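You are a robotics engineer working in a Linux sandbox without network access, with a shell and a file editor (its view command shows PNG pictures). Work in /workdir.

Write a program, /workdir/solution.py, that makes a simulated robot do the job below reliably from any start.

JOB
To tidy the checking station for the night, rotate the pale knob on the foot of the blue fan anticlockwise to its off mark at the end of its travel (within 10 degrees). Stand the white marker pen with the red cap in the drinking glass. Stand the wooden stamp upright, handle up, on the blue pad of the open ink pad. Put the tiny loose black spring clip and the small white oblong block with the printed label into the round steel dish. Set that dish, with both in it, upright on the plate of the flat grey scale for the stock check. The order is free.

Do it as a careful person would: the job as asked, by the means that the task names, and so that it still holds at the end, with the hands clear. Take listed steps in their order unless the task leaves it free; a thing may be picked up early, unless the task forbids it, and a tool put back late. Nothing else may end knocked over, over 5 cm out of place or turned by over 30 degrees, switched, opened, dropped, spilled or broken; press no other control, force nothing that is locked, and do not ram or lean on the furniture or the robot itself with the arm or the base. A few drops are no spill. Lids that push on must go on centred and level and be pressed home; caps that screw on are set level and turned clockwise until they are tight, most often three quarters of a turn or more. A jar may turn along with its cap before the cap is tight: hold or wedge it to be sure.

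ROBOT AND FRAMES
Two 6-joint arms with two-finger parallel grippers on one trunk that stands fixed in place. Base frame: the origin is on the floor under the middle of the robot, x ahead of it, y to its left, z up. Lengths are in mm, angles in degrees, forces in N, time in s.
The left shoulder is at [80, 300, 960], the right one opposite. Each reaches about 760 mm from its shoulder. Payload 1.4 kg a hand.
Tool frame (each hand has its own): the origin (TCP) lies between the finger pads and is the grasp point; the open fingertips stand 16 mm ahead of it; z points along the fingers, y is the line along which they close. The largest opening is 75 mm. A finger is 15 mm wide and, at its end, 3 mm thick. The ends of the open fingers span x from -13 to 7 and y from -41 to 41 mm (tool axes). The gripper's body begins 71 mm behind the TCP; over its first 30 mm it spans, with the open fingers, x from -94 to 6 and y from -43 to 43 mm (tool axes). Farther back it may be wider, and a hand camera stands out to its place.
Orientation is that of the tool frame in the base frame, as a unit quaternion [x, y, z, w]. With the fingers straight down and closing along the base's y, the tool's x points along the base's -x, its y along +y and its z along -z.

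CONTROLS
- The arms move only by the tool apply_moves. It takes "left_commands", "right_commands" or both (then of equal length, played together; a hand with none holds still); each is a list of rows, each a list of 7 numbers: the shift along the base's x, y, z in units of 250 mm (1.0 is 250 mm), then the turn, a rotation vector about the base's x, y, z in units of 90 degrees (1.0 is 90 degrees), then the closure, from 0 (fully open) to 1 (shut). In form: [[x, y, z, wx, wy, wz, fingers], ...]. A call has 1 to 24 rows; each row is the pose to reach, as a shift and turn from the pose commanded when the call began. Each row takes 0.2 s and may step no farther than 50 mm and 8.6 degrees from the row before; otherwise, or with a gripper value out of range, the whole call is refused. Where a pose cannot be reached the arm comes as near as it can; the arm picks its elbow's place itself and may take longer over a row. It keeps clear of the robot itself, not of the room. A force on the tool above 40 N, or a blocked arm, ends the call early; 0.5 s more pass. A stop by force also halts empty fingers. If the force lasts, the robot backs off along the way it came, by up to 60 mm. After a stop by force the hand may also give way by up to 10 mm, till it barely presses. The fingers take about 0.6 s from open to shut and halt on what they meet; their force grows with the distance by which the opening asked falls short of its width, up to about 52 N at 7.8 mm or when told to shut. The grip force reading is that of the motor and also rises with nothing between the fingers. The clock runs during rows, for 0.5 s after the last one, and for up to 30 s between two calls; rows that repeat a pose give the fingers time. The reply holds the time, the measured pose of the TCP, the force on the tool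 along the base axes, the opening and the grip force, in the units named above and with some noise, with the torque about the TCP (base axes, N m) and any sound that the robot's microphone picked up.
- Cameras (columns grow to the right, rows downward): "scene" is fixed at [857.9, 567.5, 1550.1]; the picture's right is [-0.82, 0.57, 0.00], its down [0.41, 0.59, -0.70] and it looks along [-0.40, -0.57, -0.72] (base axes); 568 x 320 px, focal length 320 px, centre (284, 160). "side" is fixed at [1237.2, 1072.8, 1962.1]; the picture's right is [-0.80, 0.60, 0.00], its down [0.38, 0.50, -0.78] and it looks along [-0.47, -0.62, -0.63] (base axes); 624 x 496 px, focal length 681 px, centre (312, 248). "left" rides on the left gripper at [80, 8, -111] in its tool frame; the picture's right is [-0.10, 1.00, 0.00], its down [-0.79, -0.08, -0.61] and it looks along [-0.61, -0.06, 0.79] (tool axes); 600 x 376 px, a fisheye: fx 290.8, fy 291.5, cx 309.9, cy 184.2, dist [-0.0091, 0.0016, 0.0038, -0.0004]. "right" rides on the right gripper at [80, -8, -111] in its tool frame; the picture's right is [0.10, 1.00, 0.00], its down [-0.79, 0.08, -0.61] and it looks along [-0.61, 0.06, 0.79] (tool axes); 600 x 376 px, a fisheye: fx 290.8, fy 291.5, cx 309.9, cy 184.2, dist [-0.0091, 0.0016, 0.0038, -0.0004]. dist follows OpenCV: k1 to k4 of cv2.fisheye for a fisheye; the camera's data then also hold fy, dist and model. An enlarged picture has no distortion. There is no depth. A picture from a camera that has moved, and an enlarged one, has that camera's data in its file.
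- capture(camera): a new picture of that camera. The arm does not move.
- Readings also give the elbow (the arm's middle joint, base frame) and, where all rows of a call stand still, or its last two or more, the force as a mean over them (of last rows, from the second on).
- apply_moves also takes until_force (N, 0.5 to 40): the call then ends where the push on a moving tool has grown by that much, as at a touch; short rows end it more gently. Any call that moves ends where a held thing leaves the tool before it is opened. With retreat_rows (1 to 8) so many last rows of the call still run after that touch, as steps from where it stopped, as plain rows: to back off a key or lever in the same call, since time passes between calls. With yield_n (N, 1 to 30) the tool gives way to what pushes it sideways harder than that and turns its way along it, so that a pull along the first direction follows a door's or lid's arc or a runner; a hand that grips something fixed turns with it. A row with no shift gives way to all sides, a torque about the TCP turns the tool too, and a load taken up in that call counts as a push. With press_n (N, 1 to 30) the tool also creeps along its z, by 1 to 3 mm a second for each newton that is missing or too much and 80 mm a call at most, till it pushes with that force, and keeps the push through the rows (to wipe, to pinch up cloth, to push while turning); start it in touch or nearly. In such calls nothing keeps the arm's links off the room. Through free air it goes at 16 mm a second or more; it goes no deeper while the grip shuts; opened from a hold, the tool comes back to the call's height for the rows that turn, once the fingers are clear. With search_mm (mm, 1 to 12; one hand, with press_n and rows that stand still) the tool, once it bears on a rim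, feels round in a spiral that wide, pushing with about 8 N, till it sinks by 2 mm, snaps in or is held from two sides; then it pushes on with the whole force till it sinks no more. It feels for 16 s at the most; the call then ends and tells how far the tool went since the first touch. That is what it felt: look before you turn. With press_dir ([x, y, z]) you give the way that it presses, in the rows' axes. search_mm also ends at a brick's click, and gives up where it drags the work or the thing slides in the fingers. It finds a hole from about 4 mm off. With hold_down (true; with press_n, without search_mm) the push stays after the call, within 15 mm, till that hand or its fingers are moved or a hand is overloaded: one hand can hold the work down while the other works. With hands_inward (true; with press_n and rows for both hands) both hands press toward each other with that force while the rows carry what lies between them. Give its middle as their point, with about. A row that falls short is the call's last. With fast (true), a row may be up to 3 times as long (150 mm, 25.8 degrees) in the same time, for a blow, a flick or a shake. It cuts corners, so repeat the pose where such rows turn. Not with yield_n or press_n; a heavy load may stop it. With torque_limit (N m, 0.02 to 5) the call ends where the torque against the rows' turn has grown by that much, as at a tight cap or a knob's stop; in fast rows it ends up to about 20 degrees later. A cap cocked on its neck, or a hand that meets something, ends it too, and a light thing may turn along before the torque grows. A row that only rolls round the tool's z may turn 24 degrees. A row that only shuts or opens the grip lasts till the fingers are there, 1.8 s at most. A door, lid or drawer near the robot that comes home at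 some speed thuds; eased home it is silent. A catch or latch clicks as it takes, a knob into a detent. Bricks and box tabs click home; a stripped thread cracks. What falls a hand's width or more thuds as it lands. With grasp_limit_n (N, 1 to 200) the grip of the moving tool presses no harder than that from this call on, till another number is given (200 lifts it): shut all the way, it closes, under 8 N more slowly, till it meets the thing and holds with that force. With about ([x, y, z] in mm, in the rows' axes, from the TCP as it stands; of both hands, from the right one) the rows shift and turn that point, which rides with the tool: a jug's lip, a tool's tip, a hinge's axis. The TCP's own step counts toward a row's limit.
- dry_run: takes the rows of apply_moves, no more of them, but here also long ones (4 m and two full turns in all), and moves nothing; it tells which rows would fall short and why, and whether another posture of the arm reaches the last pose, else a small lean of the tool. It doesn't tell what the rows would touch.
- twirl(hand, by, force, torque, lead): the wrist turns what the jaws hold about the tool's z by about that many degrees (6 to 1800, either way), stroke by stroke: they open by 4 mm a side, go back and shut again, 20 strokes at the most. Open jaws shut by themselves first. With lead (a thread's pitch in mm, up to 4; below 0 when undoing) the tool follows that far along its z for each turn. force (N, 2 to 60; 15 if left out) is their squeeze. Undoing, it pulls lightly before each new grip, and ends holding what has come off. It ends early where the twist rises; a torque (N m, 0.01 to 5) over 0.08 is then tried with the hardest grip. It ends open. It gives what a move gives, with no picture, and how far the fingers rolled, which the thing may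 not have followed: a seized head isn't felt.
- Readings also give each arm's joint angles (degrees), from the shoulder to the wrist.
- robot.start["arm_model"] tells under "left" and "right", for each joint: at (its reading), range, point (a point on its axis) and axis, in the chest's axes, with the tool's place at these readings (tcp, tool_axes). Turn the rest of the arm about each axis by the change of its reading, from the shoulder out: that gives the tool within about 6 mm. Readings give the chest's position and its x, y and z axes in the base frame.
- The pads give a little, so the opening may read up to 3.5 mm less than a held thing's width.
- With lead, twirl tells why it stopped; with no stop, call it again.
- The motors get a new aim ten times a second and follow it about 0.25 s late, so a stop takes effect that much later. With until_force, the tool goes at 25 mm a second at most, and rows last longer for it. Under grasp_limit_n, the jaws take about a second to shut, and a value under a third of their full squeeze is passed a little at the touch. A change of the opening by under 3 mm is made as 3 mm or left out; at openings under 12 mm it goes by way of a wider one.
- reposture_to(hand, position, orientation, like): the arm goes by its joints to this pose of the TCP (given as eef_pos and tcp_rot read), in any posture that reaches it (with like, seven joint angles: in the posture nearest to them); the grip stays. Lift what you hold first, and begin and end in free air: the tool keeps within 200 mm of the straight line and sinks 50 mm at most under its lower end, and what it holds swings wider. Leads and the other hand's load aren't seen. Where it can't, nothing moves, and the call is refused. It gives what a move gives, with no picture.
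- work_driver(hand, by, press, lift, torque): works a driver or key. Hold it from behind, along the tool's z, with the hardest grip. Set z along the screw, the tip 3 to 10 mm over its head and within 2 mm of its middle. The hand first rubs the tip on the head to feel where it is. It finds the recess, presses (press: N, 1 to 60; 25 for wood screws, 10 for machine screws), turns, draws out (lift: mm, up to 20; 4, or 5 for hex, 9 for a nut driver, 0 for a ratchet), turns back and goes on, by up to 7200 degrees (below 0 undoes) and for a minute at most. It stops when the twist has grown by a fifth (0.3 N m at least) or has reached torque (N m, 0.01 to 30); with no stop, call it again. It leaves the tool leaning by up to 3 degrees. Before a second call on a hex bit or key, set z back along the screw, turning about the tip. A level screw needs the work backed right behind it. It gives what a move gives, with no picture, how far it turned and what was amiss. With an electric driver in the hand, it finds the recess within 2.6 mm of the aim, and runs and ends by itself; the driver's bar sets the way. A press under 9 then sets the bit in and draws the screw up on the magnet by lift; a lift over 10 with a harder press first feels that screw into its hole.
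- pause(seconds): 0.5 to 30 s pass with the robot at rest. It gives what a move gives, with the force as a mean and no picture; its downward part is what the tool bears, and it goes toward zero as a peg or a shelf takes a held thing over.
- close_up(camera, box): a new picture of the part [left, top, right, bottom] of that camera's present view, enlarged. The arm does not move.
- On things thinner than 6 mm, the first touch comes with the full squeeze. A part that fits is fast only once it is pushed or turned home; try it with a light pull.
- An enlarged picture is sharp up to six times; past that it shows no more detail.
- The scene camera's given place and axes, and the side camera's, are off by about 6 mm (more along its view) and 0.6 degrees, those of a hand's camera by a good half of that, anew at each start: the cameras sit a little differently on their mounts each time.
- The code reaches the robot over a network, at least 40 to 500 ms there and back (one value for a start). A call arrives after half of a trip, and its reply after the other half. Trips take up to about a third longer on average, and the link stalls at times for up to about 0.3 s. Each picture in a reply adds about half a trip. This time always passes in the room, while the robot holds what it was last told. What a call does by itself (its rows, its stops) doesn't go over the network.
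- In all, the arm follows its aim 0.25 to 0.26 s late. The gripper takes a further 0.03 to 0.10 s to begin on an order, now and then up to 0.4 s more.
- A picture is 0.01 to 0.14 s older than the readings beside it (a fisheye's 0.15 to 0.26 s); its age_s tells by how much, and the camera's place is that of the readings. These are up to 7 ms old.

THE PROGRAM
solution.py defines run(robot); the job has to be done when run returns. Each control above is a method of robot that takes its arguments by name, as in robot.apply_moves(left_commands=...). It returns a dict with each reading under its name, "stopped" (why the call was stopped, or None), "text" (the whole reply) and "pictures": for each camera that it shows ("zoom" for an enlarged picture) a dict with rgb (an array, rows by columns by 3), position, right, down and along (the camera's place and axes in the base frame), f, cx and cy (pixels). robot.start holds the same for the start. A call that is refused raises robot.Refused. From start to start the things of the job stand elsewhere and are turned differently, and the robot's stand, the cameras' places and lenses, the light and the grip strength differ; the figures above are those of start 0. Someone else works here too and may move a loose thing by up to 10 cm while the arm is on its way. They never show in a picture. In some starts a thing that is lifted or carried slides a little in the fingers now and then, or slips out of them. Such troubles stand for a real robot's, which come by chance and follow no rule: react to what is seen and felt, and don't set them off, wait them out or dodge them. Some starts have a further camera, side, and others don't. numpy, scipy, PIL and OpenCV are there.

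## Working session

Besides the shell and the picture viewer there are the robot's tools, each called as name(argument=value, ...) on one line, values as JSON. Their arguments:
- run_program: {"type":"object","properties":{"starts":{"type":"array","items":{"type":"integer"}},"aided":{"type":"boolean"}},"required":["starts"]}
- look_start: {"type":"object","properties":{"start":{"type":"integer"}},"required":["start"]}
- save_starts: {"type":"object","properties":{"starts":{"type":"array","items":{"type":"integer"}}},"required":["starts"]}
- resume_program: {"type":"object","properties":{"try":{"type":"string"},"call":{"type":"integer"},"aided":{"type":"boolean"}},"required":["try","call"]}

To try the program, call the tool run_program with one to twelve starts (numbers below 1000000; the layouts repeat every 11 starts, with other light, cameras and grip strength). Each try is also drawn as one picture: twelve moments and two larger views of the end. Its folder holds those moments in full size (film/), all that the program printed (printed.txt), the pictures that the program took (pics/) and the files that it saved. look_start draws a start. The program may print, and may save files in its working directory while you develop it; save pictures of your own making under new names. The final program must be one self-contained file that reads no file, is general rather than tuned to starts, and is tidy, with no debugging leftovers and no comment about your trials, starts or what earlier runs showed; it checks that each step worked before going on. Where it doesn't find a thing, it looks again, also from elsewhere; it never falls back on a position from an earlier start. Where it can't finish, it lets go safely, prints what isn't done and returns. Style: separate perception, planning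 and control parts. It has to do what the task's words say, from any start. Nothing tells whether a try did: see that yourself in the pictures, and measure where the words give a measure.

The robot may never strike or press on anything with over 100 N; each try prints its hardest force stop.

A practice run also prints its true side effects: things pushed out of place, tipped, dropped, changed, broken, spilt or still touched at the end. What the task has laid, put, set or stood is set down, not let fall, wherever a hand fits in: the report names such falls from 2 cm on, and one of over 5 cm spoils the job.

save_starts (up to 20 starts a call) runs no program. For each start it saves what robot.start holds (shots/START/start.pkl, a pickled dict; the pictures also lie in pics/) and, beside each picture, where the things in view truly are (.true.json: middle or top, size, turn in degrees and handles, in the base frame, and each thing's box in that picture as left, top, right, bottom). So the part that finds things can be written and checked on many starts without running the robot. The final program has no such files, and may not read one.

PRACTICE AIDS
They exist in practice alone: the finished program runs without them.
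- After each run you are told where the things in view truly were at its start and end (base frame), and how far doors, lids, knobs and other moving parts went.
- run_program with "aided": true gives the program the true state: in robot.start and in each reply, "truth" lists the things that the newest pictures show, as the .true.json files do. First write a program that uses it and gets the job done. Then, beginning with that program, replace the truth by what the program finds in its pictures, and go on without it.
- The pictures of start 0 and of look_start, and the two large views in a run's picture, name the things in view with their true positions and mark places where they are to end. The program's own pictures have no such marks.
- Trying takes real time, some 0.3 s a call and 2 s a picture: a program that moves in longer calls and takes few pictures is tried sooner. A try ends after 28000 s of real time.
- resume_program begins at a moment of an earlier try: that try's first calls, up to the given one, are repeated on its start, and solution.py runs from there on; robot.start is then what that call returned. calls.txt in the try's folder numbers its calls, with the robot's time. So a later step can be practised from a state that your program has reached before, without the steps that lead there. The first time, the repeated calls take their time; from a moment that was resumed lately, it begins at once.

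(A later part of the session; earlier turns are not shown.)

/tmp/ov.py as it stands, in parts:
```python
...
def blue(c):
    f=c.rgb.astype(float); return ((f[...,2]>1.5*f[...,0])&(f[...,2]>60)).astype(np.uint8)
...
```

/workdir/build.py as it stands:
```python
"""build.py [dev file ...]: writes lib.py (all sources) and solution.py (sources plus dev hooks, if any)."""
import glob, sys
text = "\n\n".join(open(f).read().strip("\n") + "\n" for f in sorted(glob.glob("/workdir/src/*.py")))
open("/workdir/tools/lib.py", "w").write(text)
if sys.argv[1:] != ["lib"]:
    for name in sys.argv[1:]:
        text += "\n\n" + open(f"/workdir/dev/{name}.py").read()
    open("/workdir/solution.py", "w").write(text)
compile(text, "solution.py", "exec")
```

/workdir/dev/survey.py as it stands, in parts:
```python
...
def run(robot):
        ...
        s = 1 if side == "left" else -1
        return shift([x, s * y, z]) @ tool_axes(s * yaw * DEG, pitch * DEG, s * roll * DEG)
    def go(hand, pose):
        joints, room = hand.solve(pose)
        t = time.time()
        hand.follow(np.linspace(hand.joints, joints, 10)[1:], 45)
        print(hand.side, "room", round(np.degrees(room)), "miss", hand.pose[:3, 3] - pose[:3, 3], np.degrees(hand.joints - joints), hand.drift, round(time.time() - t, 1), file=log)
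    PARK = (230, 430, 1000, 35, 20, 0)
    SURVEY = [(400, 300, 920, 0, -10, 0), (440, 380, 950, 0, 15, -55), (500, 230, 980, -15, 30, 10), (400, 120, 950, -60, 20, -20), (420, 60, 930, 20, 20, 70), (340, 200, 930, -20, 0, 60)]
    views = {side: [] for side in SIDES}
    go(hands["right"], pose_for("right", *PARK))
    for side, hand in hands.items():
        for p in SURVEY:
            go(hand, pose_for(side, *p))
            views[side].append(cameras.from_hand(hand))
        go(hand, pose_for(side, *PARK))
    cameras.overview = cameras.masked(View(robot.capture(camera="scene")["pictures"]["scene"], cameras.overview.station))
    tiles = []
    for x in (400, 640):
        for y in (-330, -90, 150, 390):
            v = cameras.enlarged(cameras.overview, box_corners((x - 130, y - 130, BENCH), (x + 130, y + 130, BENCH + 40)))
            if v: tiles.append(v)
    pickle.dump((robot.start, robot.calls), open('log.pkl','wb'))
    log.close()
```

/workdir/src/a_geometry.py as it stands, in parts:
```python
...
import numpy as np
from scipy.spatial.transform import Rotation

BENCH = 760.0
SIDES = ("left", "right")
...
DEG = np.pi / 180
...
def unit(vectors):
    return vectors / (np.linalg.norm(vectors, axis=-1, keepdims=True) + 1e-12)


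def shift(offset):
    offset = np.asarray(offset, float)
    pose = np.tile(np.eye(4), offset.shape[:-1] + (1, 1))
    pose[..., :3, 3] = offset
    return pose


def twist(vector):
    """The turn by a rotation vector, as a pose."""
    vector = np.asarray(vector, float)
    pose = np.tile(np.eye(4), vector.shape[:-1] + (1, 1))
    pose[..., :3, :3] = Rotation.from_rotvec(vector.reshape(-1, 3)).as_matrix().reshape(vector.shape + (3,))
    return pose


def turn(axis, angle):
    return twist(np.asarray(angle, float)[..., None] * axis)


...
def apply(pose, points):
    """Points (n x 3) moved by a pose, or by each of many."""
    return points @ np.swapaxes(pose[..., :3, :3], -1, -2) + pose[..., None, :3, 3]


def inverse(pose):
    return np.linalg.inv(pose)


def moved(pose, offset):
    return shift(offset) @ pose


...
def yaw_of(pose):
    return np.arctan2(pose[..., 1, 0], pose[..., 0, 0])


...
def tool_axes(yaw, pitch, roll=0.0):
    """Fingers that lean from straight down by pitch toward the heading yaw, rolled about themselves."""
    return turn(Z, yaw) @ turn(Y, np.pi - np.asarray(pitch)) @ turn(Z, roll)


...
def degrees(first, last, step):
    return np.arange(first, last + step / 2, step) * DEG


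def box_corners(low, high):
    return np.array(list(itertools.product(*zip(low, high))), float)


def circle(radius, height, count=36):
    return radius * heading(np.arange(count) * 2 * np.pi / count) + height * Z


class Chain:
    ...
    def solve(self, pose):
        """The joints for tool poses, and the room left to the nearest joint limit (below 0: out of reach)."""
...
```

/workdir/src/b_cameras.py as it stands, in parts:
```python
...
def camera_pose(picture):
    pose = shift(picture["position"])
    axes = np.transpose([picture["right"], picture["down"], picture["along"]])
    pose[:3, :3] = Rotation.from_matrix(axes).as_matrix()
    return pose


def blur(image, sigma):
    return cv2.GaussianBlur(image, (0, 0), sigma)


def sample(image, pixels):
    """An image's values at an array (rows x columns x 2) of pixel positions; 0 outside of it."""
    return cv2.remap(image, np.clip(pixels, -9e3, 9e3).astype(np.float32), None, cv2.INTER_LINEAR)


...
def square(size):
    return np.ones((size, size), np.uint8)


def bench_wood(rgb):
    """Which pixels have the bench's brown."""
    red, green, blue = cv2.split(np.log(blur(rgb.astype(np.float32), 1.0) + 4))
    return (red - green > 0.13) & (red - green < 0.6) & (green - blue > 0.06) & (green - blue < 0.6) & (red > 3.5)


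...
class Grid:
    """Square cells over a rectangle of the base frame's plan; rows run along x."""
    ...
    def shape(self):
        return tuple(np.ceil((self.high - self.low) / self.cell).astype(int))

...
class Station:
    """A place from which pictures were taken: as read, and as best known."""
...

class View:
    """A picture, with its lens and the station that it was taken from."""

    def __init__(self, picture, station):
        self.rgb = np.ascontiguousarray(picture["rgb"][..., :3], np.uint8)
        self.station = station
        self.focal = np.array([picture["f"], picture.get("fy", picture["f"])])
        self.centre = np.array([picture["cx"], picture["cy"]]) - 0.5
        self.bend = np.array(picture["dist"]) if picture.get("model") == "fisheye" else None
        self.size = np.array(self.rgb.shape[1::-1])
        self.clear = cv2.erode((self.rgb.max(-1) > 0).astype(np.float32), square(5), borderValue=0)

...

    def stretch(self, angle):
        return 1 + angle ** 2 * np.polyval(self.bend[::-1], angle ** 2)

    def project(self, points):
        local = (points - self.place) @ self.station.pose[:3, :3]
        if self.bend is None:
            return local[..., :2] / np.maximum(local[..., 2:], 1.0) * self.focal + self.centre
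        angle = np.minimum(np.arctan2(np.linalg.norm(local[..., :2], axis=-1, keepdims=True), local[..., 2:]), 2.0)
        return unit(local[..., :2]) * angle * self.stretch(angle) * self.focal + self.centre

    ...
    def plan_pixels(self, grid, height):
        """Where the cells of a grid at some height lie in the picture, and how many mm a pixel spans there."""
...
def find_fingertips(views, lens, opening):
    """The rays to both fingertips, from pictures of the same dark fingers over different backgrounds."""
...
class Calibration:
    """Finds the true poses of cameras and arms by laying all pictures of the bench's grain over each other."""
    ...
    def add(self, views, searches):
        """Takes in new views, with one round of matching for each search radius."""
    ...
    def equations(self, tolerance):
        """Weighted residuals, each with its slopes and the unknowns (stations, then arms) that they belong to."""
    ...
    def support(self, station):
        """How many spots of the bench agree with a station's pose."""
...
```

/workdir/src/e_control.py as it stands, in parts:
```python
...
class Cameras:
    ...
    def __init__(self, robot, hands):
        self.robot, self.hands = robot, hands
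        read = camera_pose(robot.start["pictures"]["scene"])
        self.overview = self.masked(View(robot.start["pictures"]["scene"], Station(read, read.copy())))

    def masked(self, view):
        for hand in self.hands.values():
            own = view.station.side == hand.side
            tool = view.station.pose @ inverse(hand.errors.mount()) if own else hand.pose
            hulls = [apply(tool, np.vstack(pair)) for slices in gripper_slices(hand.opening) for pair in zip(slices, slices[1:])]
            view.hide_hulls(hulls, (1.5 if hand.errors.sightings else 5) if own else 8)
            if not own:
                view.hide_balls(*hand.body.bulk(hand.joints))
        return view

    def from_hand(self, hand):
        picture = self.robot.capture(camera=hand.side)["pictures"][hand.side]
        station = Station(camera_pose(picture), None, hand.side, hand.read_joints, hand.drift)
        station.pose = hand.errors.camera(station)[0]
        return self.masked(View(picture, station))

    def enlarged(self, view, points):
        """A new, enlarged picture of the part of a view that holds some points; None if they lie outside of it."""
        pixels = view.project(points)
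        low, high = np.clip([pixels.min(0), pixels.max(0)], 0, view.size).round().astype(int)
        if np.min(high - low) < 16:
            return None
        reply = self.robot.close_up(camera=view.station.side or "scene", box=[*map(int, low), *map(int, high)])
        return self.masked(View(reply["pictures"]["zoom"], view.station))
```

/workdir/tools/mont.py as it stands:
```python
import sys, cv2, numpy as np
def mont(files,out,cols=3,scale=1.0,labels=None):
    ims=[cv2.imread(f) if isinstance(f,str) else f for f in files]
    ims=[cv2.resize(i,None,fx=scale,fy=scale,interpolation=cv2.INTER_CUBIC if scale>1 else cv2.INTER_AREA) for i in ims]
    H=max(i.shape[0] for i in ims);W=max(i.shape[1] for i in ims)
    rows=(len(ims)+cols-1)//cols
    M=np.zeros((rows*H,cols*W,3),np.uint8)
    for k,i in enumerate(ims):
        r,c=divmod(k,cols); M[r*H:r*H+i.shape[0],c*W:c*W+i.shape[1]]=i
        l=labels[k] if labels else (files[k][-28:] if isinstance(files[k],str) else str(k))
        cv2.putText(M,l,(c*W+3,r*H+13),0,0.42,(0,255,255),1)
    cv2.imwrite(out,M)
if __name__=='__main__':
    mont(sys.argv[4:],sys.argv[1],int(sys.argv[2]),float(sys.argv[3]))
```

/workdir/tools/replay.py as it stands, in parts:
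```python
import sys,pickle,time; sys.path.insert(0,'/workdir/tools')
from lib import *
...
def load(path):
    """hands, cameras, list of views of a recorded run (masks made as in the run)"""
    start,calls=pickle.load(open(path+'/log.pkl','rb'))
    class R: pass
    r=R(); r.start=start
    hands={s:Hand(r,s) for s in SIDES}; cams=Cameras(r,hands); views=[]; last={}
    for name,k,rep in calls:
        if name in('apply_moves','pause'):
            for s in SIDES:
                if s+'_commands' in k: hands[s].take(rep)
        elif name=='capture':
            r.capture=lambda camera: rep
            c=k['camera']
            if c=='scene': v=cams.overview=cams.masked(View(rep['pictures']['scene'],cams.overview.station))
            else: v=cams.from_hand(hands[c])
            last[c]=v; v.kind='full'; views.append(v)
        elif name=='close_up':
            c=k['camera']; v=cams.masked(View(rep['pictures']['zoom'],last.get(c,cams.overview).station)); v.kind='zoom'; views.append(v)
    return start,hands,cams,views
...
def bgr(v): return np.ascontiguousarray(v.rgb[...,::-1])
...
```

View /workdir/v/a.png

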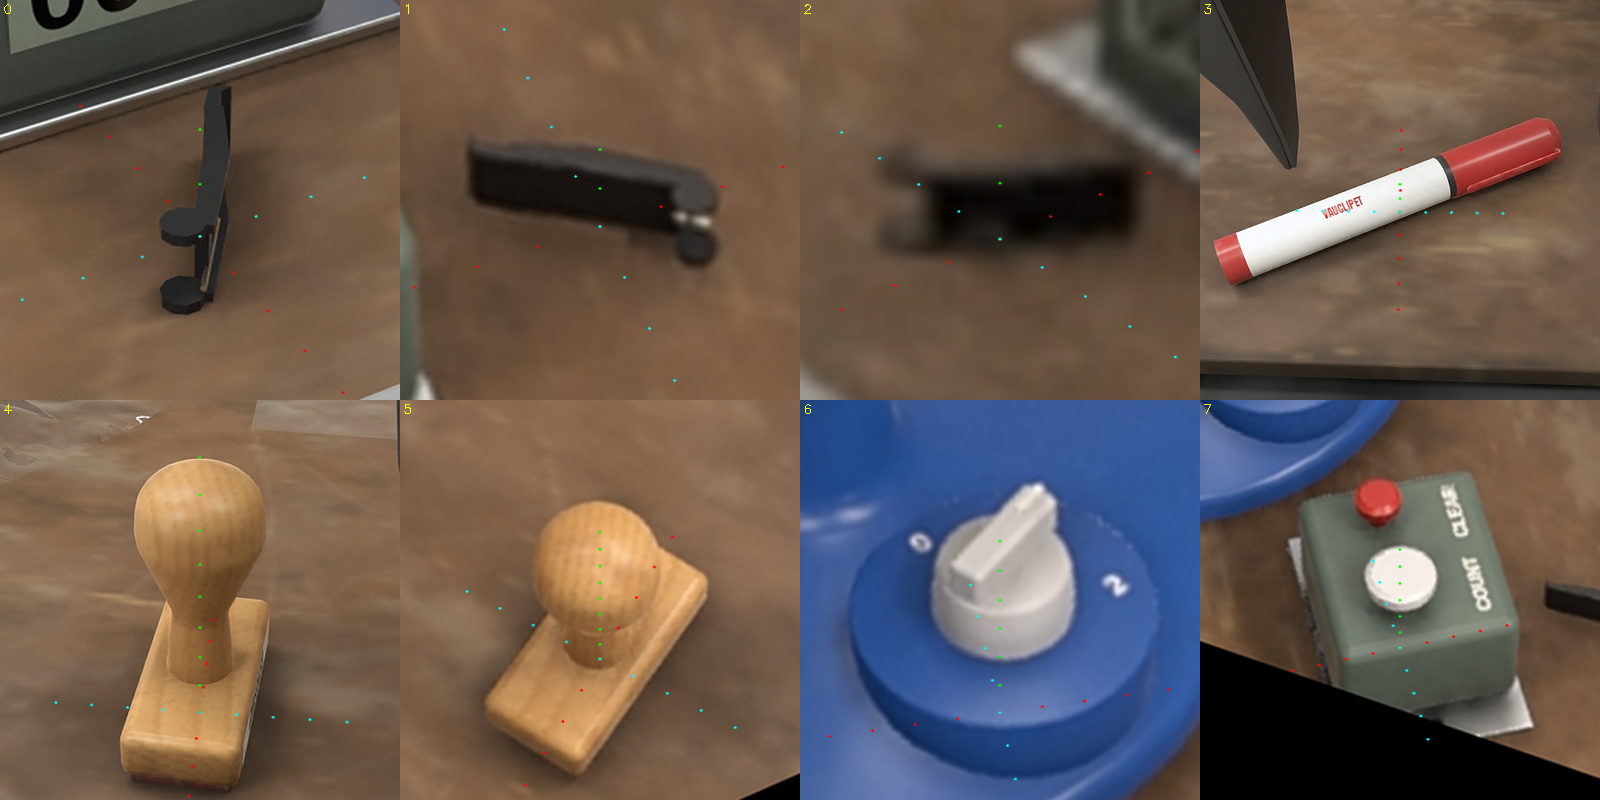

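```bash
cd /workdir; cat > src/c_things.py <<'E'
# ======================================================================================================
# Perception: the things, and how they are found
# ======================================================================================================

class Box:
    """A box with rounded upright edges."""

    def __init__(self, low, high, rounding=1.0, colour=None):
        self.middle, self.half = np.add(high, low) / 2, np.subtract(high, low) / 2
        self.rounding, self.colour = rounding, colour
        core = self.half - (rounding, rounding, 0)
        self.vertices = (self.middle + box_corners(-core, core)[:, None] + circle(rounding, 0, 12)).reshape(-1, 3)

    def distance(self, points):
        over = np.abs(points - self.middle) - self.half + (self.rounding, self.rounding, 0)
        sideways = np.hypot(*np.moveaxis(np.maximum(over[..., :2], 0), -1, 0)) + np.minimum(over[..., :2].max(-1), 0)
        sideways, upward = sideways - self.rounding, over[..., 2]
        return np.hypot(np.maximum(sideways, 0), np.maximum(upward, 0)) + np.minimum(np.maximum(sideways, upward), 0)


class Lathe:
    """A convex profile of (radius, height) points, spun about the z axis of a pose; filled to the axis unless hollow."""

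    def __init__(self, profile, colour=None, pose=np.eye(4), hollow=False):
        profile = np.array(profile, float)
        self.colour, self.to_local = colour, inverse(pose)
        self.vertices = apply(pose, np.vstack([circle(radius, height, 32) for radius, height in profile]))
        section = profile if hollow else np.vstack([profile, profile * (-1, 1)])
        angles = np.arange(16) * np.pi / 8
        self.normals = np.vstack([ConvexHull(section).equations[:, :2], np.c_[np.cos(angles), np.sin(angles)]])
        self.normals = self.normals[hollow | (self.normals[:, 0] > -1e-6)]
        self.limits = np.max(section @ self.normals.T, 0)

    def distance(self, points):
        local = apply(self.to_local, points)
        flat = np.stack([np.hypot(local[..., 0], local[..., 1]), local[..., 2]], -1)
        return np.max(flat @ self.normals.T - self.limits, -1)


@dataclass(eq=False)
class Kind:
    """What a thing looks like, with its origin under its middle when it rests as usual."""

    name: str
    parts: list
    period: float = 2 * np.pi
    rim: tuple = None
    tumbled: tuple = ()
    proof: float = 0.5

    def __post_init__(self):
        self.vertices = np.vstack([part.vertices for part in self.parts])
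        self.vertices = self.vertices[ConvexHull(self.vertices).vertices]
        self.shown = [part for part in self.parts if part.colour]
        points = circle(*self.rim[:2]) if self.rim else np.vstack([part.vertices for part in self.shown])
        self.corners = box_corners(points.min(0), points.max(0))
        self.middle = self.corners.mean(0)
        self.radius = np.linalg.norm(points - self.middle, axis=-1).max()

    def rest(self, tumble=np.eye(4)):
        """The thing's pose over the origin, when it has been turned over in some way."""
        return moved(tumble, -apply(tumble, self.middle[None])[0] * (1, 1, 0) - apply(tumble, self.vertices)[:, 2].min() * Z)


@dataclass(eq=False)
class Thing:
    kind: Kind
    pose: np.ndarray
    quality: float = 1.0
    views: list = field(default_factory=list)

    @property
    def place(self):
        return self.pose[:3, 3]

    @property
    def middle(self):
        return apply(self.pose, self.kind.middle[None])[0]

    @property
    def tilt(self):
        return np.arccos(np.clip(self.pose[2, 2], -1, 1))

    def distance(self, points):
        local = apply(inverse(self.pose), points)
        return np.min([part.distance(local) for part in self.kind.parts], 0)


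ALONG_X = turn(Y, np.pi / 2)
PEN_AXIS = shift(9 * Z) @ ALONG_X
FAN_AXIS = shift([32, 0, 265]) @ ALONG_X
KNOB_SEAT = shift(65 * X)
KNOB_TOP, RIDGE = 49.0, np.array([15.5, 4.5, 58.0])
PAN_CENTRE, PAD_CENTRE = np.array([18.0, 0, 18]), np.array([-36.0, 0, 14])
DISH_FLOOR, GLASS_FLOOR, STAMP_BALL = 3.0, 12.0, 63.0

BLOCK = Kind("block", [Box((-37, -18, 0), (37, 18, 22), 3, "pale")], np.pi, tumbled=(turn(X, np.pi / 2),))
CLIP = Kind("clip", [Box((-15, -3.5, 0), (20, 2, 14), 1, "black"),
                     Lathe([(3.7, 0), (3.7, 14)], "black", shift([-17, 2.5, 0]))],
            tumbled=(turn(X, np.pi), turn(X, 1.35), turn(X, -1.5)))
PEN = Kind("pen", [Lathe([(8.4, -67.5), (8.4, -59)], "red", PEN_AXIS), Lathe([(8.4, -59), (8.4, 20)], "pale", PEN_AXIS),
                   Lathe([(9.2, 23), (9.2, 64), (7, 67.5)], "red", PEN_AXIS)])
STAMP = Kind("stamp", [Box((-31, -16, 3), (31, 16, 19), 3, "orange"), Box((-29, -14, 0), (29, 14, 3)),
                       Lathe([(8.5, 19), (7.5, 36)], "orange"),
                       Lathe([(7.5, 36), (13.5, 52), (15.5, 62), (14.5, 69), (10.5, 75), (4, 78)], "orange")],
             np.pi, tumbled=(turn(X, np.pi / 2), turn(Y, 106 * DEG)))
DISH = Kind("dish", [Lathe([(65, 0), (66, DISH_FLOOR)]), Lathe([(65, 2), (67, 2), (75, 42), (72, 42)], hollow=True)],
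            0, rim=(74, 42, "glint"), proof=0.55)
GLASS = Kind("glass", [Lathe([(34, 0), (35, GLASS_FLOOR)]), Lathe([(31, 0), (34, 0), (40, 92), (37, 92)], hollow=True)],
             0, rim=(38.8, 92, "dark line"), proof=0.4)
PAD = Kind("ink pad", [Box((-65, -48, 13.5), (-7, 48, 14), 2, "blue"), Box((-72, -55, 0), (0, 55, 14)),
                       Box((0, -55, 0), (72, 55, 8))])
SCALE = Kind("scale", [Box((-110, -85, 13), (110, 85, 18), 15, "pale"), Box((-108, -83, 0), (108, 83, 13), 15),
                       Box((-97, -66, 18), (-75, -44, 21), 10)], np.pi)
FAN = Kind("fan", [Lathe([(104, 3), (104, 12), (85, 20), (28, 36)], "blue"), Lathe([(34.5, 10), (34.5, 36)], "blue", KNOB_SEAT),
                   Lathe([(24, 36), (17, 120)], "blue"), Lathe([(16, 36), (14, KNOB_TOP)], "pale", KNOB_SEAT),
                   Lathe([(20, 120), (20, 230)]), Lathe([(55, -142), (55, -40)], None, FAN_AXIS),
                   Lathe([(60, -55), (110, -40), (136, -6), (136, 6), (122, 28), (90, 47), (35, 58)], None, FAN_AXIS)])
COUNTER = Kind("counter", [Box((-30, -36, 2), (30, 36, 50), 6, "green"), Box((-32, -48, 0), (32, 48, 2)),
                           Box((-14, -28, 50), (14, 28, 62), 12)], np.pi)


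def ramp(values, low, high):
    return np.clip((values - low) / (high - low), 0, 1)


def likeness(tints, colour):
    """From 0 to 1: how well tints (log brightness, red over green, green over blue) match a colour."""
    light, red, yellow = np.moveaxis(tints, -1, 0)
    neutral = ramp(red + yellow, 0.44, 0.24) * ramp(red + yellow, -0.6, -0.3)
    return {"pale": lambda: ramp(light, -0.05, 0.2) * neutral,
            "black": lambda: ramp(light, -0.3, -0.65) * ramp(red + yellow, 0.65, 0.4) * ramp(red + yellow, -0.6, -0.3),
            "red": lambda: ramp(red - yellow, 0.3, 0.6) * ramp(red, 0.35, 0.6),
            "blue": lambda: ramp(red + yellow, -0.15, -0.55),
            "green": lambda: ramp(yellow - red, 0.05, 0.17) * ramp(red, 0.06, -0.04) * ramp(yellow, -0.1, 0),
            "orange": lambda: ramp(yellow + 0.3 * light, 0.38, 0.56) * ramp(red - yellow, 0.25, 0.1),
            "wood": lambda: ramp(red + yellow, 0.24, 0.4) * ramp(red, 0.08, 0.16) * ramp(light, -0.9, -0.6)}[colour]()


def outline(kind, pose, eye, spacing):
    """Points on the edges that a thing shows to an eye, their outward normals and the colours inside of them."""
    if kind.rim:
        count = int(2 * np.pi * kind.rim[0] / spacing)
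        points = apply(pose, circle(*kind.rim[:2], count))
        return points, unit(np.cross(np.roll(points, -1, 0) - np.roll(points, 1, 0), points - eye)), np.full(count, kind.rim[2])
    ahead = apply(pose, kind.middle[None])[0] - eye
    axes = np.linalg.svd(ahead[None])[2][1:]

    def flat(points):
        return (points - eye) @ axes.T * (ahead @ ahead) / np.maximum((points - eye) @ ahead, 1.0)[:, None]

    parts = [apply(pose, part.vertices) for part in kind.shown]
    hulls = [ConvexHull(flat(vertices)) for vertices in parts]
    edges = []
    for part, vertices, hull in zip(kind.shown, parts, hulls):
        loop = vertices[np.r_[hull.vertices, hull.vertices[0]]]
        marks = np.r_[0, np.cumsum(np.linalg.norm(np.diff(flat(loop), axis=0), axis=-1))]
        along = np.linspace(0, marks[-1], int(marks[-1] / spacing) + 4, endpoint=False) + 0.01
        index = np.searchsorted(marks, along) - 1
        steps = loop[index + 1] - loop[index]
        points = loop[index] + steps * ((along - marks[index]) / np.diff(marks)[index])[:, None]
        normals = unit(np.cross(steps, points - eye))
        normals *= np.sign(np.sum(normals * (points - vertices.mean(0)), -1, keepdims=True))
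        keep = np.ones(len(points), bool)
        for other, cover in zip(kind.shown, hulls):
            if other is not part and (other.colour == part.colour or other.vertices[:, 2].mean() > part.vertices[:, 2].mean() + 1):
                keep &= np.max(flat(points + 1.5 * normals) @ cover.equations[:, :2].T + cover.equations[:, 2], -1) > 0
        edges.append((points[keep], normals[keep], np.full(keep.sum(), part.colour)))
    return [np.concatenate(column) for column in zip(*edges)]


def edge_evidence(view, points, normals, colours, reach):
    """For each edge point and each offset along its normal: how much the picture shows that edge there."""
    pixel = np.linalg.norm(points.mean(0) - view.place) / view.focal[0]
    step = max(reach / 16, 0.6 * pixel, 0.2)
    width = max(int(round((1.6 + pixel) / step)), 2)
    offsets = step * np.arange(-int(reach / step) - 1 - width, int(reach / step) + 2 + width)
    pixels = view.project(points[:, None] + offsets[:, None] * normals[:, None])
    tints, clear = view.tints(pixels, step / pixel), sample(view.clear, pixels) > 0.99
    windows = np.lib.stride_tricks.sliding_window_view
    light = windows(tints[..., 0], 2 * width + 1, 1)
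    if colours[0] == "dark line":
        evidence = ramp(np.minimum(light[..., 0], light[..., -1]) - light[..., width - 1:width + 2].mean(-1), 0.03, 0.25)
    elif colours[0] == "glint":
        change = np.linalg.norm(np.diff(tints * (1, 1.5, 1.5), axis=1), axis=-1)
        evidence = np.tanh(np.maximum(windows(change, 2 * width, 1) @ np.hanning(2 * width + 2)[1:-1] - 0.08, 0) / 0.35)
    else:
        match = np.zeros(clear.shape)
        for colour in set(colours):
            match[colours == colour] = likeness(tints[colours == colour], colour)
        match, tints = windows(match, 2 * width + 1, 1), windows(tints, 2 * width + 1, 1)
        inside, outside = match[..., :width].mean(-1), match[..., -width:].mean(-1)
        contrast = np.linalg.norm(tints[..., :width].mean(-1) - tints[..., -width:].mean(-1), axis=-1)
        evidence = 0.65 * np.maximum(inside - outside, 0) + 0.35 * inside * np.tanh(contrast / 0.3)
    seen = windows(clear, 2 * width + 1, 1).all(-1)
    return offsets[width:-width], evidence * seen, seen[:, seen.shape[1] // 2], pixel


def sightlines(thing, view, others, reach):
    """A thing's edge points that a view can see, with the evidence along their normals."""
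    points, normals, colours = outline(thing.kind, thing.pose, view.place, np.clip(thing.kind.radius / 9, 2, 7))
    offsets, evidence, seen, pixel = edge_evidence(view, points, normals, colours, reach)
    for other in others:
        if passes_near(view.place, thing, other):
            way = points[:, None] + np.linspace(0.03, 0.9, 30)[:, None] * (view.place - points)[:, None]
            seen &= other.distance(way).min(-1) > 0
    return points[seen], normals[seen], offsets, evidence[seen], seen.mean(), pixel


def passes_near(eye, thing, other):
    way = np.linspace(thing.middle, eye, 12)
    return other.kind is not GLASS and other.distance(way).min() < thing.kind.radius + 20


LEVEL = np.eye(6)[[0, 1, 5]]


def fit(thing, views, others=(), reaches=(10, 5, 2.5), freedom=LEVEL):
    """The thing, moved to where its edges lie on those in the views, and rated by how much of them shows.

    The rows of freedom are the shifts and turns (about its middle) that it may make.
    """
    thing = Thing(thing.kind, thing.pose, 0.0, list(views))
    views = [view for view in views if view.shows(apply(thing.pose, thing.kind.corners))]
    damping = np.diag(freedom ** 2 @ np.repeat([1, thing.kind.radius ** 2], 3)) * 0.01
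    for reach in reaches if views else ():
        slopes, misses, weights = [], [], []
        for view in views:
            points, normals, offsets, evidence, _, pixel = sightlines(thing, view, others, reach)
            favoured = evidence * (1 - 0.4 * (offsets / offsets[-1]) ** 2)
            peak = np.abs(offsets - offsets[favoured.argmax(1), None]) < 1.0 + pixel
            misses.append(np.sum(peak * evidence ** 3 * offsets, 1) / (np.sum(peak * evidence ** 3, 1) + 1e-9))
            weights.append(favoured.max(1) ** 2 / (0.5 + pixel ** 2))
            slopes.append(np.c_[normals, np.cross(points - thing.middle, normals)] @ freedom.T)
        slopes, misses, weights, step = np.vstack(slopes), np.concatenate(misses), np.concatenate(weights), np.zeros(len(freedom))
        for tolerance in np.geomspace(reach, max(reach / 6, 0.6), 5):
            weighted = slopes.T * weights / (1 + ((misses - slopes @ step) / tolerance) ** 2) ** 2
            step = np.linalg.solve(weighted @ slopes + damping, weighted @ misses)
        step = step @ freedom
        thing.pose = shift(thing.middle + step[:3]) @ twist(step[3:]) @ shift(-thing.middle) @ thing.pose
    shown, weight = 0.0, 0.0
    for view in views:
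        _, _, offsets, evidence, share, pixel = sightlines(thing, view, others, 2.0)
        if share > 0.25:
            shown += evidence[:, np.abs(offsets) < 1.2 + pixel / 2].max(1).mean() * share / (0.5 + pixel)
            weight += share / (0.5 + pixel)
    thing.quality = shown / max(weight, 0.25)
    return thing


class Plans:
    """Views laid over each other as seen from above, to search a part of the bench in."""

    def __init__(self, views, low, high):
        self.views, self.grid = views, Grid(np.array(low, float), np.array(high, float), 2.0)
        self.layers = {}

    def layer(self, colour, height):
        """How much the views agree on a colour at each place of some height."""
        key = colour, int(round(height / 4))
        if key not in self.layers:
            total, weights = np.zeros((2,) + self.grid.shape, np.float32)
            for view in self.views:
                pixels, coarseness = view.plan_pixels(self.grid, height)
                weight = cv2.erode(sample(view.clear, pixels), square(3)) * (coarseness < 6) / (1 + coarseness ** 2 / 4)
                if view.place[2] > height + 25 and weight.any():
                    tints = view.tints(pixels, 1.5 / np.median(coarseness[weight > 0]))
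                    total += weight * self.likeness(tints, colour)
                    weights += weight
            self.layers[key] = total / (weights + 0.05)
        return self.layers[key]

    @staticmethod
    def likeness(tints, colour):
        light = np.ascontiguousarray(tints[..., 0])
        if colour == "dark line":
            return ramp(cv2.morphologyEx(light, cv2.MORPH_BLACKHAT, square(5)), 0.05, 0.3)
        if colour == "glint":
            return ramp(cv2.morphologyEx(light, cv2.MORPH_GRADIENT, square(2)), 0.08, 0.45)
        return likeness(tints, colour)

    def patterns(self, kind, pose):
        """For each coloured part: its colour, its height and a kernel that answers to its plan."""
        half = int((kind.radius + np.linalg.norm(kind.middle[:2]) + 16) / self.grid.cell)
        places = self.grid.cell * np.mgrid[-half:half + 1, -half:half + 1].transpose(1, 2, 0)
        if kind.rim:
            off = np.abs(np.linalg.norm(places, axis=-1) - kind.rim[0])
            yield kind.rim[2], kind.rim[1], (off < 1.6) / np.sum(off < 1.6) - (np.abs(off - 7) < 3) / np.sum(np.abs(off - 7) < 3)
        for part in kind.shown:
            vertices = apply(pose, part.vertices)
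            if np.ptp(vertices[:, 2]) < 60:
                walls = ConvexHull(vertices[:, :2]).equations
                off = np.max(places @ walls[:, :2].T + walls[:, 2], -1)
                inside, around = off < 0, (off > 3) & (off < 12)
                yield part.colour, vertices[:, 2].mean(), inside / inside.sum() - around / around.sum()

    def guesses(self, kind, rest, level, count):
        """The likeliest poses of a thing that rests in some way on a level."""
        period = kind.period if rest[2, 2] > 0.99 else 2 * np.pi
        poses = turn(Z, np.arange(0, max(period, 0.01), np.clip(7 / kind.radius, 0.1, 0.3))) @ rest
        best, which = np.full(self.grid.shape, -1, np.float32), np.zeros(self.grid.shape, int)
        for index, pose in enumerate(poses):
            score = np.mean([cv2.filter2D(self.layer(colour, level + height), -1, kernel.astype(np.float32))
                             for colour, height, kernel in self.patterns(kind, pose)], 0)
            which[score > best] = index
            best = np.maximum(best, score)
        if level == BENCH:
            span = int(2 * (kind.radius + 30) / self.grid.cell)
            best *= ramp(cv2.blur(self.layer("wood", BENCH), (span, span)), 0.03, 0.15)
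        for _ in range(count):
            cell = np.unravel_index(best.argmax(), best.shape)
            if best[cell] > 0.08:
                yield Thing(kind, moved(poses[which[cell]], np.r_[self.grid.places(cell), level]), best[cell])
            cv2.circle(best, (int(cell[1]), int(cell[0])), 8, -1, -1)

    def find(self, kind, others, level=BENCH, tumbled=False):
        """The best match for a kind of thing that doesn't lie inside of another thing; None if there is no good one."""
        found = []
        for rest in [kind.rest(tumble) for tumble in kind.tumbled] if tumbled else [np.eye(4)]:
            for guess in self.guesses(kind, rest, level, 4):
                core = apply(guess.pose, kind.middle + (kind.corners - kind.middle) * 0.5)
                if all(other.distance(core).min() > 0 for other in others):
                    found.append(fit(guess, best_views(guess, self.views), others, (8, 5, 3, 2)))
        best = max(found, key=lambda thing: thing.quality, default=None)
        return best if best and best.quality > kind.proof else None


def best_views(thing, views, count=5):
    """The views that show a thing largest."""
    corners = apply(thing.pose, thing.kind.corners)
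    size = {view: view.shows(corners) * view.focal[0] / np.linalg.norm(thing.middle - view.place) for view in views}
    return [view for view in sorted(size, key=size.get, reverse=True)[:count] if size[view] > 0]
E
python - <<'E'
s=open('/workdir/src/a_geometry.py').read()
s=s.replace("from scipy.spatial.transform import Rotation","from scipy.spatial import ConvexHull\nfrom scipy.spatial.transform import Rotation")
open('/workdir/src/a_geometry.py','w').write(s)
s=open('/workdir/src/b_cameras.py').read()
s=s.replace('''    def __init__(self, picture, station):
        self.rgb''','''    def __init__(self, picture, station, balance):
        self.balance = balance
        self.rgb''')
s=s.replace('''    def stretch(self, angle):''','''    def tints(self, pixels, stride):
        """The balanced tints at pixel positions that lie about stride pixels apart."""
        return self.balance.tints(sample(blur(self.rgb, max(0.45 * stride, 0.6)), pixels))

    def shows(self, corners):
        """The share of a box, given by its corners, that is in plain view."""
        points = np.vstack([corners, (corners + corners.mean(0)) / 2])
        return sample(self.clear, self.project(points)[None]).mean()

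    def stretch(self, angle):''')
s=s.replace('''class View:
''','''class Balance:
    """Takes a camera's brightness and colour cast out of its pictures, by the colour that it sees the bench in."""

    WOOD = np.array([0, 0.3, 0.3])

    def __init__(self):
        self.offset = np.zeros(3, np.float32)

    def tints(self, rgb):
        """Log brightness over that of the wood, log red over green and log green over blue."""
        mix = np.array([[1 / 3, 1, 0], [1 / 3, -1, 1], [1 / 3, 0, -1]], np.float32)
        return np.log(rgb.astype(np.float32) + 4) @ mix - self.offset

    def learn(self, views):
        grid, wood = Grid(np.array([340.0, -300.0]), np.array([780.0, 450.0]), 5.0), []
        for view in views:
            pixels, coarseness = view.plan_pixels(grid, BENCH)
            seen = (sample(view.clear * bench_wood(view.rgb), pixels) > 0.99) & (coarseness < 4)
            wood.append(sample(view.rgb, pixels)[seen])
        self.offset += np.median(self.tints(np.vstack(wood)), 0) - self.WOOD


class View:
''')
open('/workdir/src/b_cameras.py','w').write(s)
s=open('/workdir/src/e_control.py').read()
s=s.replace('''        read = camera_pose(robot.start["pictures"]["scene"])
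        self.overview = self.masked(View(robot.start["pictures"]["scene"], Station(read, read.copy())))''','''        self.balances = {side: Balance() for side in (None, *SIDES)}
        read = camera_pose(robot.start["pictures"]["scene"])
        self.overview = self.view(robot.start["pictures"]["scene"], Station(read, read.copy()))''')
s=s.replace('''    def masked(self, view):
''','''    def view(self, picture, station):
        view = View(picture, station, self.balances[station.side])
''')
s=s.replace("self.masked(View(picture, station))","self.view(picture, station)").replace('self.masked(View(reply["pictures"]["zoom"], view.station))','self.view(reply["pictures"]["zoom"], view.station)')
open('/workdir/src/e_control.py','w').write(s)
s=open('/workdir/tools/replay.py').read()
s=s.replace("cams.masked(View(rep['pictures']['scene'],cams.overview.station))","cams.view(rep['pictures']['scene'],cams.overview.station)").replace("cams.masked(View(rep['pictures']['zoom'],last.get(c,cams.overview).station))","cams.view(rep['pictures']['zoom'],last.get(c,cams.overview).station)")
s+='''
def calibrated(path):
    """survey views of a recorded run, calibrated; cached"""
    import os
    if os.path.exists(path+'/cal.pkl'): return pickle.load(open(path+'/cal.pkl','rb'))
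    start,hands,cams,views=load(path)
    for s,h in hands.items(): h.errors.sightings=find_fingertips([v for v in views if v.station.side==s and v.kind=='full'],h.lens,75)
    use=[v for v in views if v.station.side or v.kind=='zoom']
    C=Calibration({s:h.errors for s,h in hands.items()}); C.add(use,[40,12,4])
    for s,b in cams.balances.items(): b.learn([v for v in use if v.station.side==s])
    out=(start,{s:h.errors for s,h in hands.items()},use,[C.support(s) for s in C.stations])
    pickle.dump(out,open(path+'/cal.pkl','wb')); return out
def crop(v,c,half,px=400):
    c=np.array(c,float); ray=unit(c-v.place); r=unit(np.cross(ray,Z)); d=np.cross(ray,r)
    g=np.linspace(-half,half,px); P=c+g[None,:,None]*r+g[:,None,None]*d
    im=cv2.remap(bgr(v),v.project(P).astype(np.float32),None,cv2.INTER_CUBIC)
    def pr(Q):
        q=Q-v.place; q=q*(np.linalg.norm(c-v.place)/(q@ray))[...,None]+v.place-c
        return np.stack([q@r,q@d],-1)/half*(px-1)/2+(px-1)/2
    return im,pr
def dots(im,pr,P,col=(0,255,0),r=12):
    for p in pr(np.array(P,float).reshape(-1,3)): cv2.circle(im,tuple(np.round(np.clip(p,-999,9999)*16).astype(int)),r,col,-1,cv2.LINE_AA,4)
def overlay(t,v,px=400,others=(),zoom=1.15,hidden=False):
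    im,pr=crop(v,t.middle,t.kind.radius*zoom+5,px)
    P,N,off,ev,share,pixel=sightlines(t,v,others,2.0)
    if hidden:
        for p in t.kind.parts:
            if not p.colour: dots(im,pr,apply(t.pose,p.vertices),(255,200,0),9)
    if len(P):
        good=ev[:,np.abs(off)<1.2+pixel/2].max(1)>.5
        dots(im,pr,P[good]); dots(im,pr,P[~good],(0,0,255))
    return im
'''
open('/workdir/tools/replay.py','w').write(s)
E
python build.py lib
cat > /tmp/f1.py <<'E'
import sys; sys.path.insert(0,'/workdir/tools')
from replay import *
start,errors,use,sup=calibrated('runs/006_start0')
print([v.balance.offset for v in (use[0],use[6],use[-1])])
pl=Plans(use,(260,-540),(900,560)); found=[]; ims=[]
for k in (FAN,SCALE,DISH,PAD,COUNTER,GLASS,BLOCK,PEN,STAMP,CLIP):
    t0=time.time(); t=pl.find(k,found)
    if t is None:
        print(k.name,'none',[(g.place,round(g.quality,2),round(fit(g,best_views(g,use),found).quality,2)) for g in pl.guesses(k,np.eye(4),BENCH,3)]); continue
    print(k.name,t.place,np.degrees(yaw_of(t.pose)).round(1),round(t.quality,2),round(time.time()-t0,1)); 
    ims+=[overlay(t,v,320,found,hidden=True) for v in t.views[:2]]; found.append(t)
mont(ims,'v/a.png',5,1)
E
python /tmp/f1.py
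```

```text
[array([ 4.32, -0.09, -0.07], dtype=float32), array([ 4.31, -0.08, -0.06], dtype=float32), array([ 4.52, -0.05, -0.04], dtype=float32)]
fan [ 787.11 -139.69  760.  ] 122.9 0.68 1.7
scale [495.04  -4.73 760.  ] -1.0 0.94 0.4
dish [ 445.66 -228.41  760.  ] 0.0 0.85 0.2
ink pad [439.37 178.19 760.  ] 179.2 0.71 0.6
counter none [(array([730.,  40., 760.]), np.float32(0.33), np.float64(0.23)), (array([734.,  56., 760.]), np.float32(0.28), np.float64(0.11)), (array([728.,  24., 760.]), np.float32(0.26), np.float64(0.25))]
glass [595.28 283.71 760.  ] -0.0 0.82 0.2
block [ 606.49 -186.73  760.  ] 88.8 0.83 0.4
pen [426.88 333.71 760.  ] -65.2 0.89 1.4
stamp [584.23 399.38 760.  ] 0.9 0.64 0.9
clip none [(array([512., 144., 760.]), np.float32(0.47), np.float64(0.58)), (array([514., 204., 760.]), np.float32(0.45), np.float64(0.44)), (array([440., 204., 760.]), np.float32(0.44), np.float64(0.38))]
```

View /workdir/v/a.png

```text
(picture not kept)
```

```bash
cd /workdir; python - <<'E'
s=open('dev/survey.py').read()
i=s.index("    SURVEY = ["); j=s.index("\n",i)
s=s[:i]+"    SURVEY = [(400, 300, 930, 0, -4, 0), (470, 380, 980, 0, 12, 50), (480, 240, 1000, -10, 30, 0), (450, 130, 970, 10, 12, -60), (400, 100, 960, -60, 20, 0)]"+s[j:]
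s=s.replace("cameras.masked(View(robot.capture(camera=\"scene\")[\"pictures\"][\"scene\"], cameras.overview.station))","cameras.view(robot.capture(camera=\"scene\")[\"pictures\"][\"scene\"], cameras.overview.station)")
open('dev/survey.py','w').write(s)
E
python build.py survey; python - <<'E'
import sys; sys.path.insert(0,'/workdir/tools')
from replay import *
start,hands,cams,views=load('/workdir/runs/006_start0')
h=hands['left']
for p in [(400, 300, 930, 0, -4, 0), (470, 380, 980, 0, 12, 50), (480, 240, 1000, -10, 30, 0), (450, 130, 970, 10, 12, -60), (400, 100, 960, -60, 20, 0)]:
    j,r=h.solve(shift(p[:3])@tool_axes(*np.radians(p[3:]))); print(np.degrees(j),np.degrees(r))
E
```

```text
[ 0.01 29.39 79.69 74.92 90.    0.01] 13.321612669545168
[ -6.54  26.92  71.03  70.13  88.64 -56.39] 18.113050300140376
[ 7.92 15.5  84.68 49.83 88.96 -1.8 ] 29.949237289291123
[19.99 24.35 77.25 67.97 95.97 89.45] 20.27429442946733
[ 29.32  19.21  86.22  57.19  79.95 -29.14] 30.71814077339857
```

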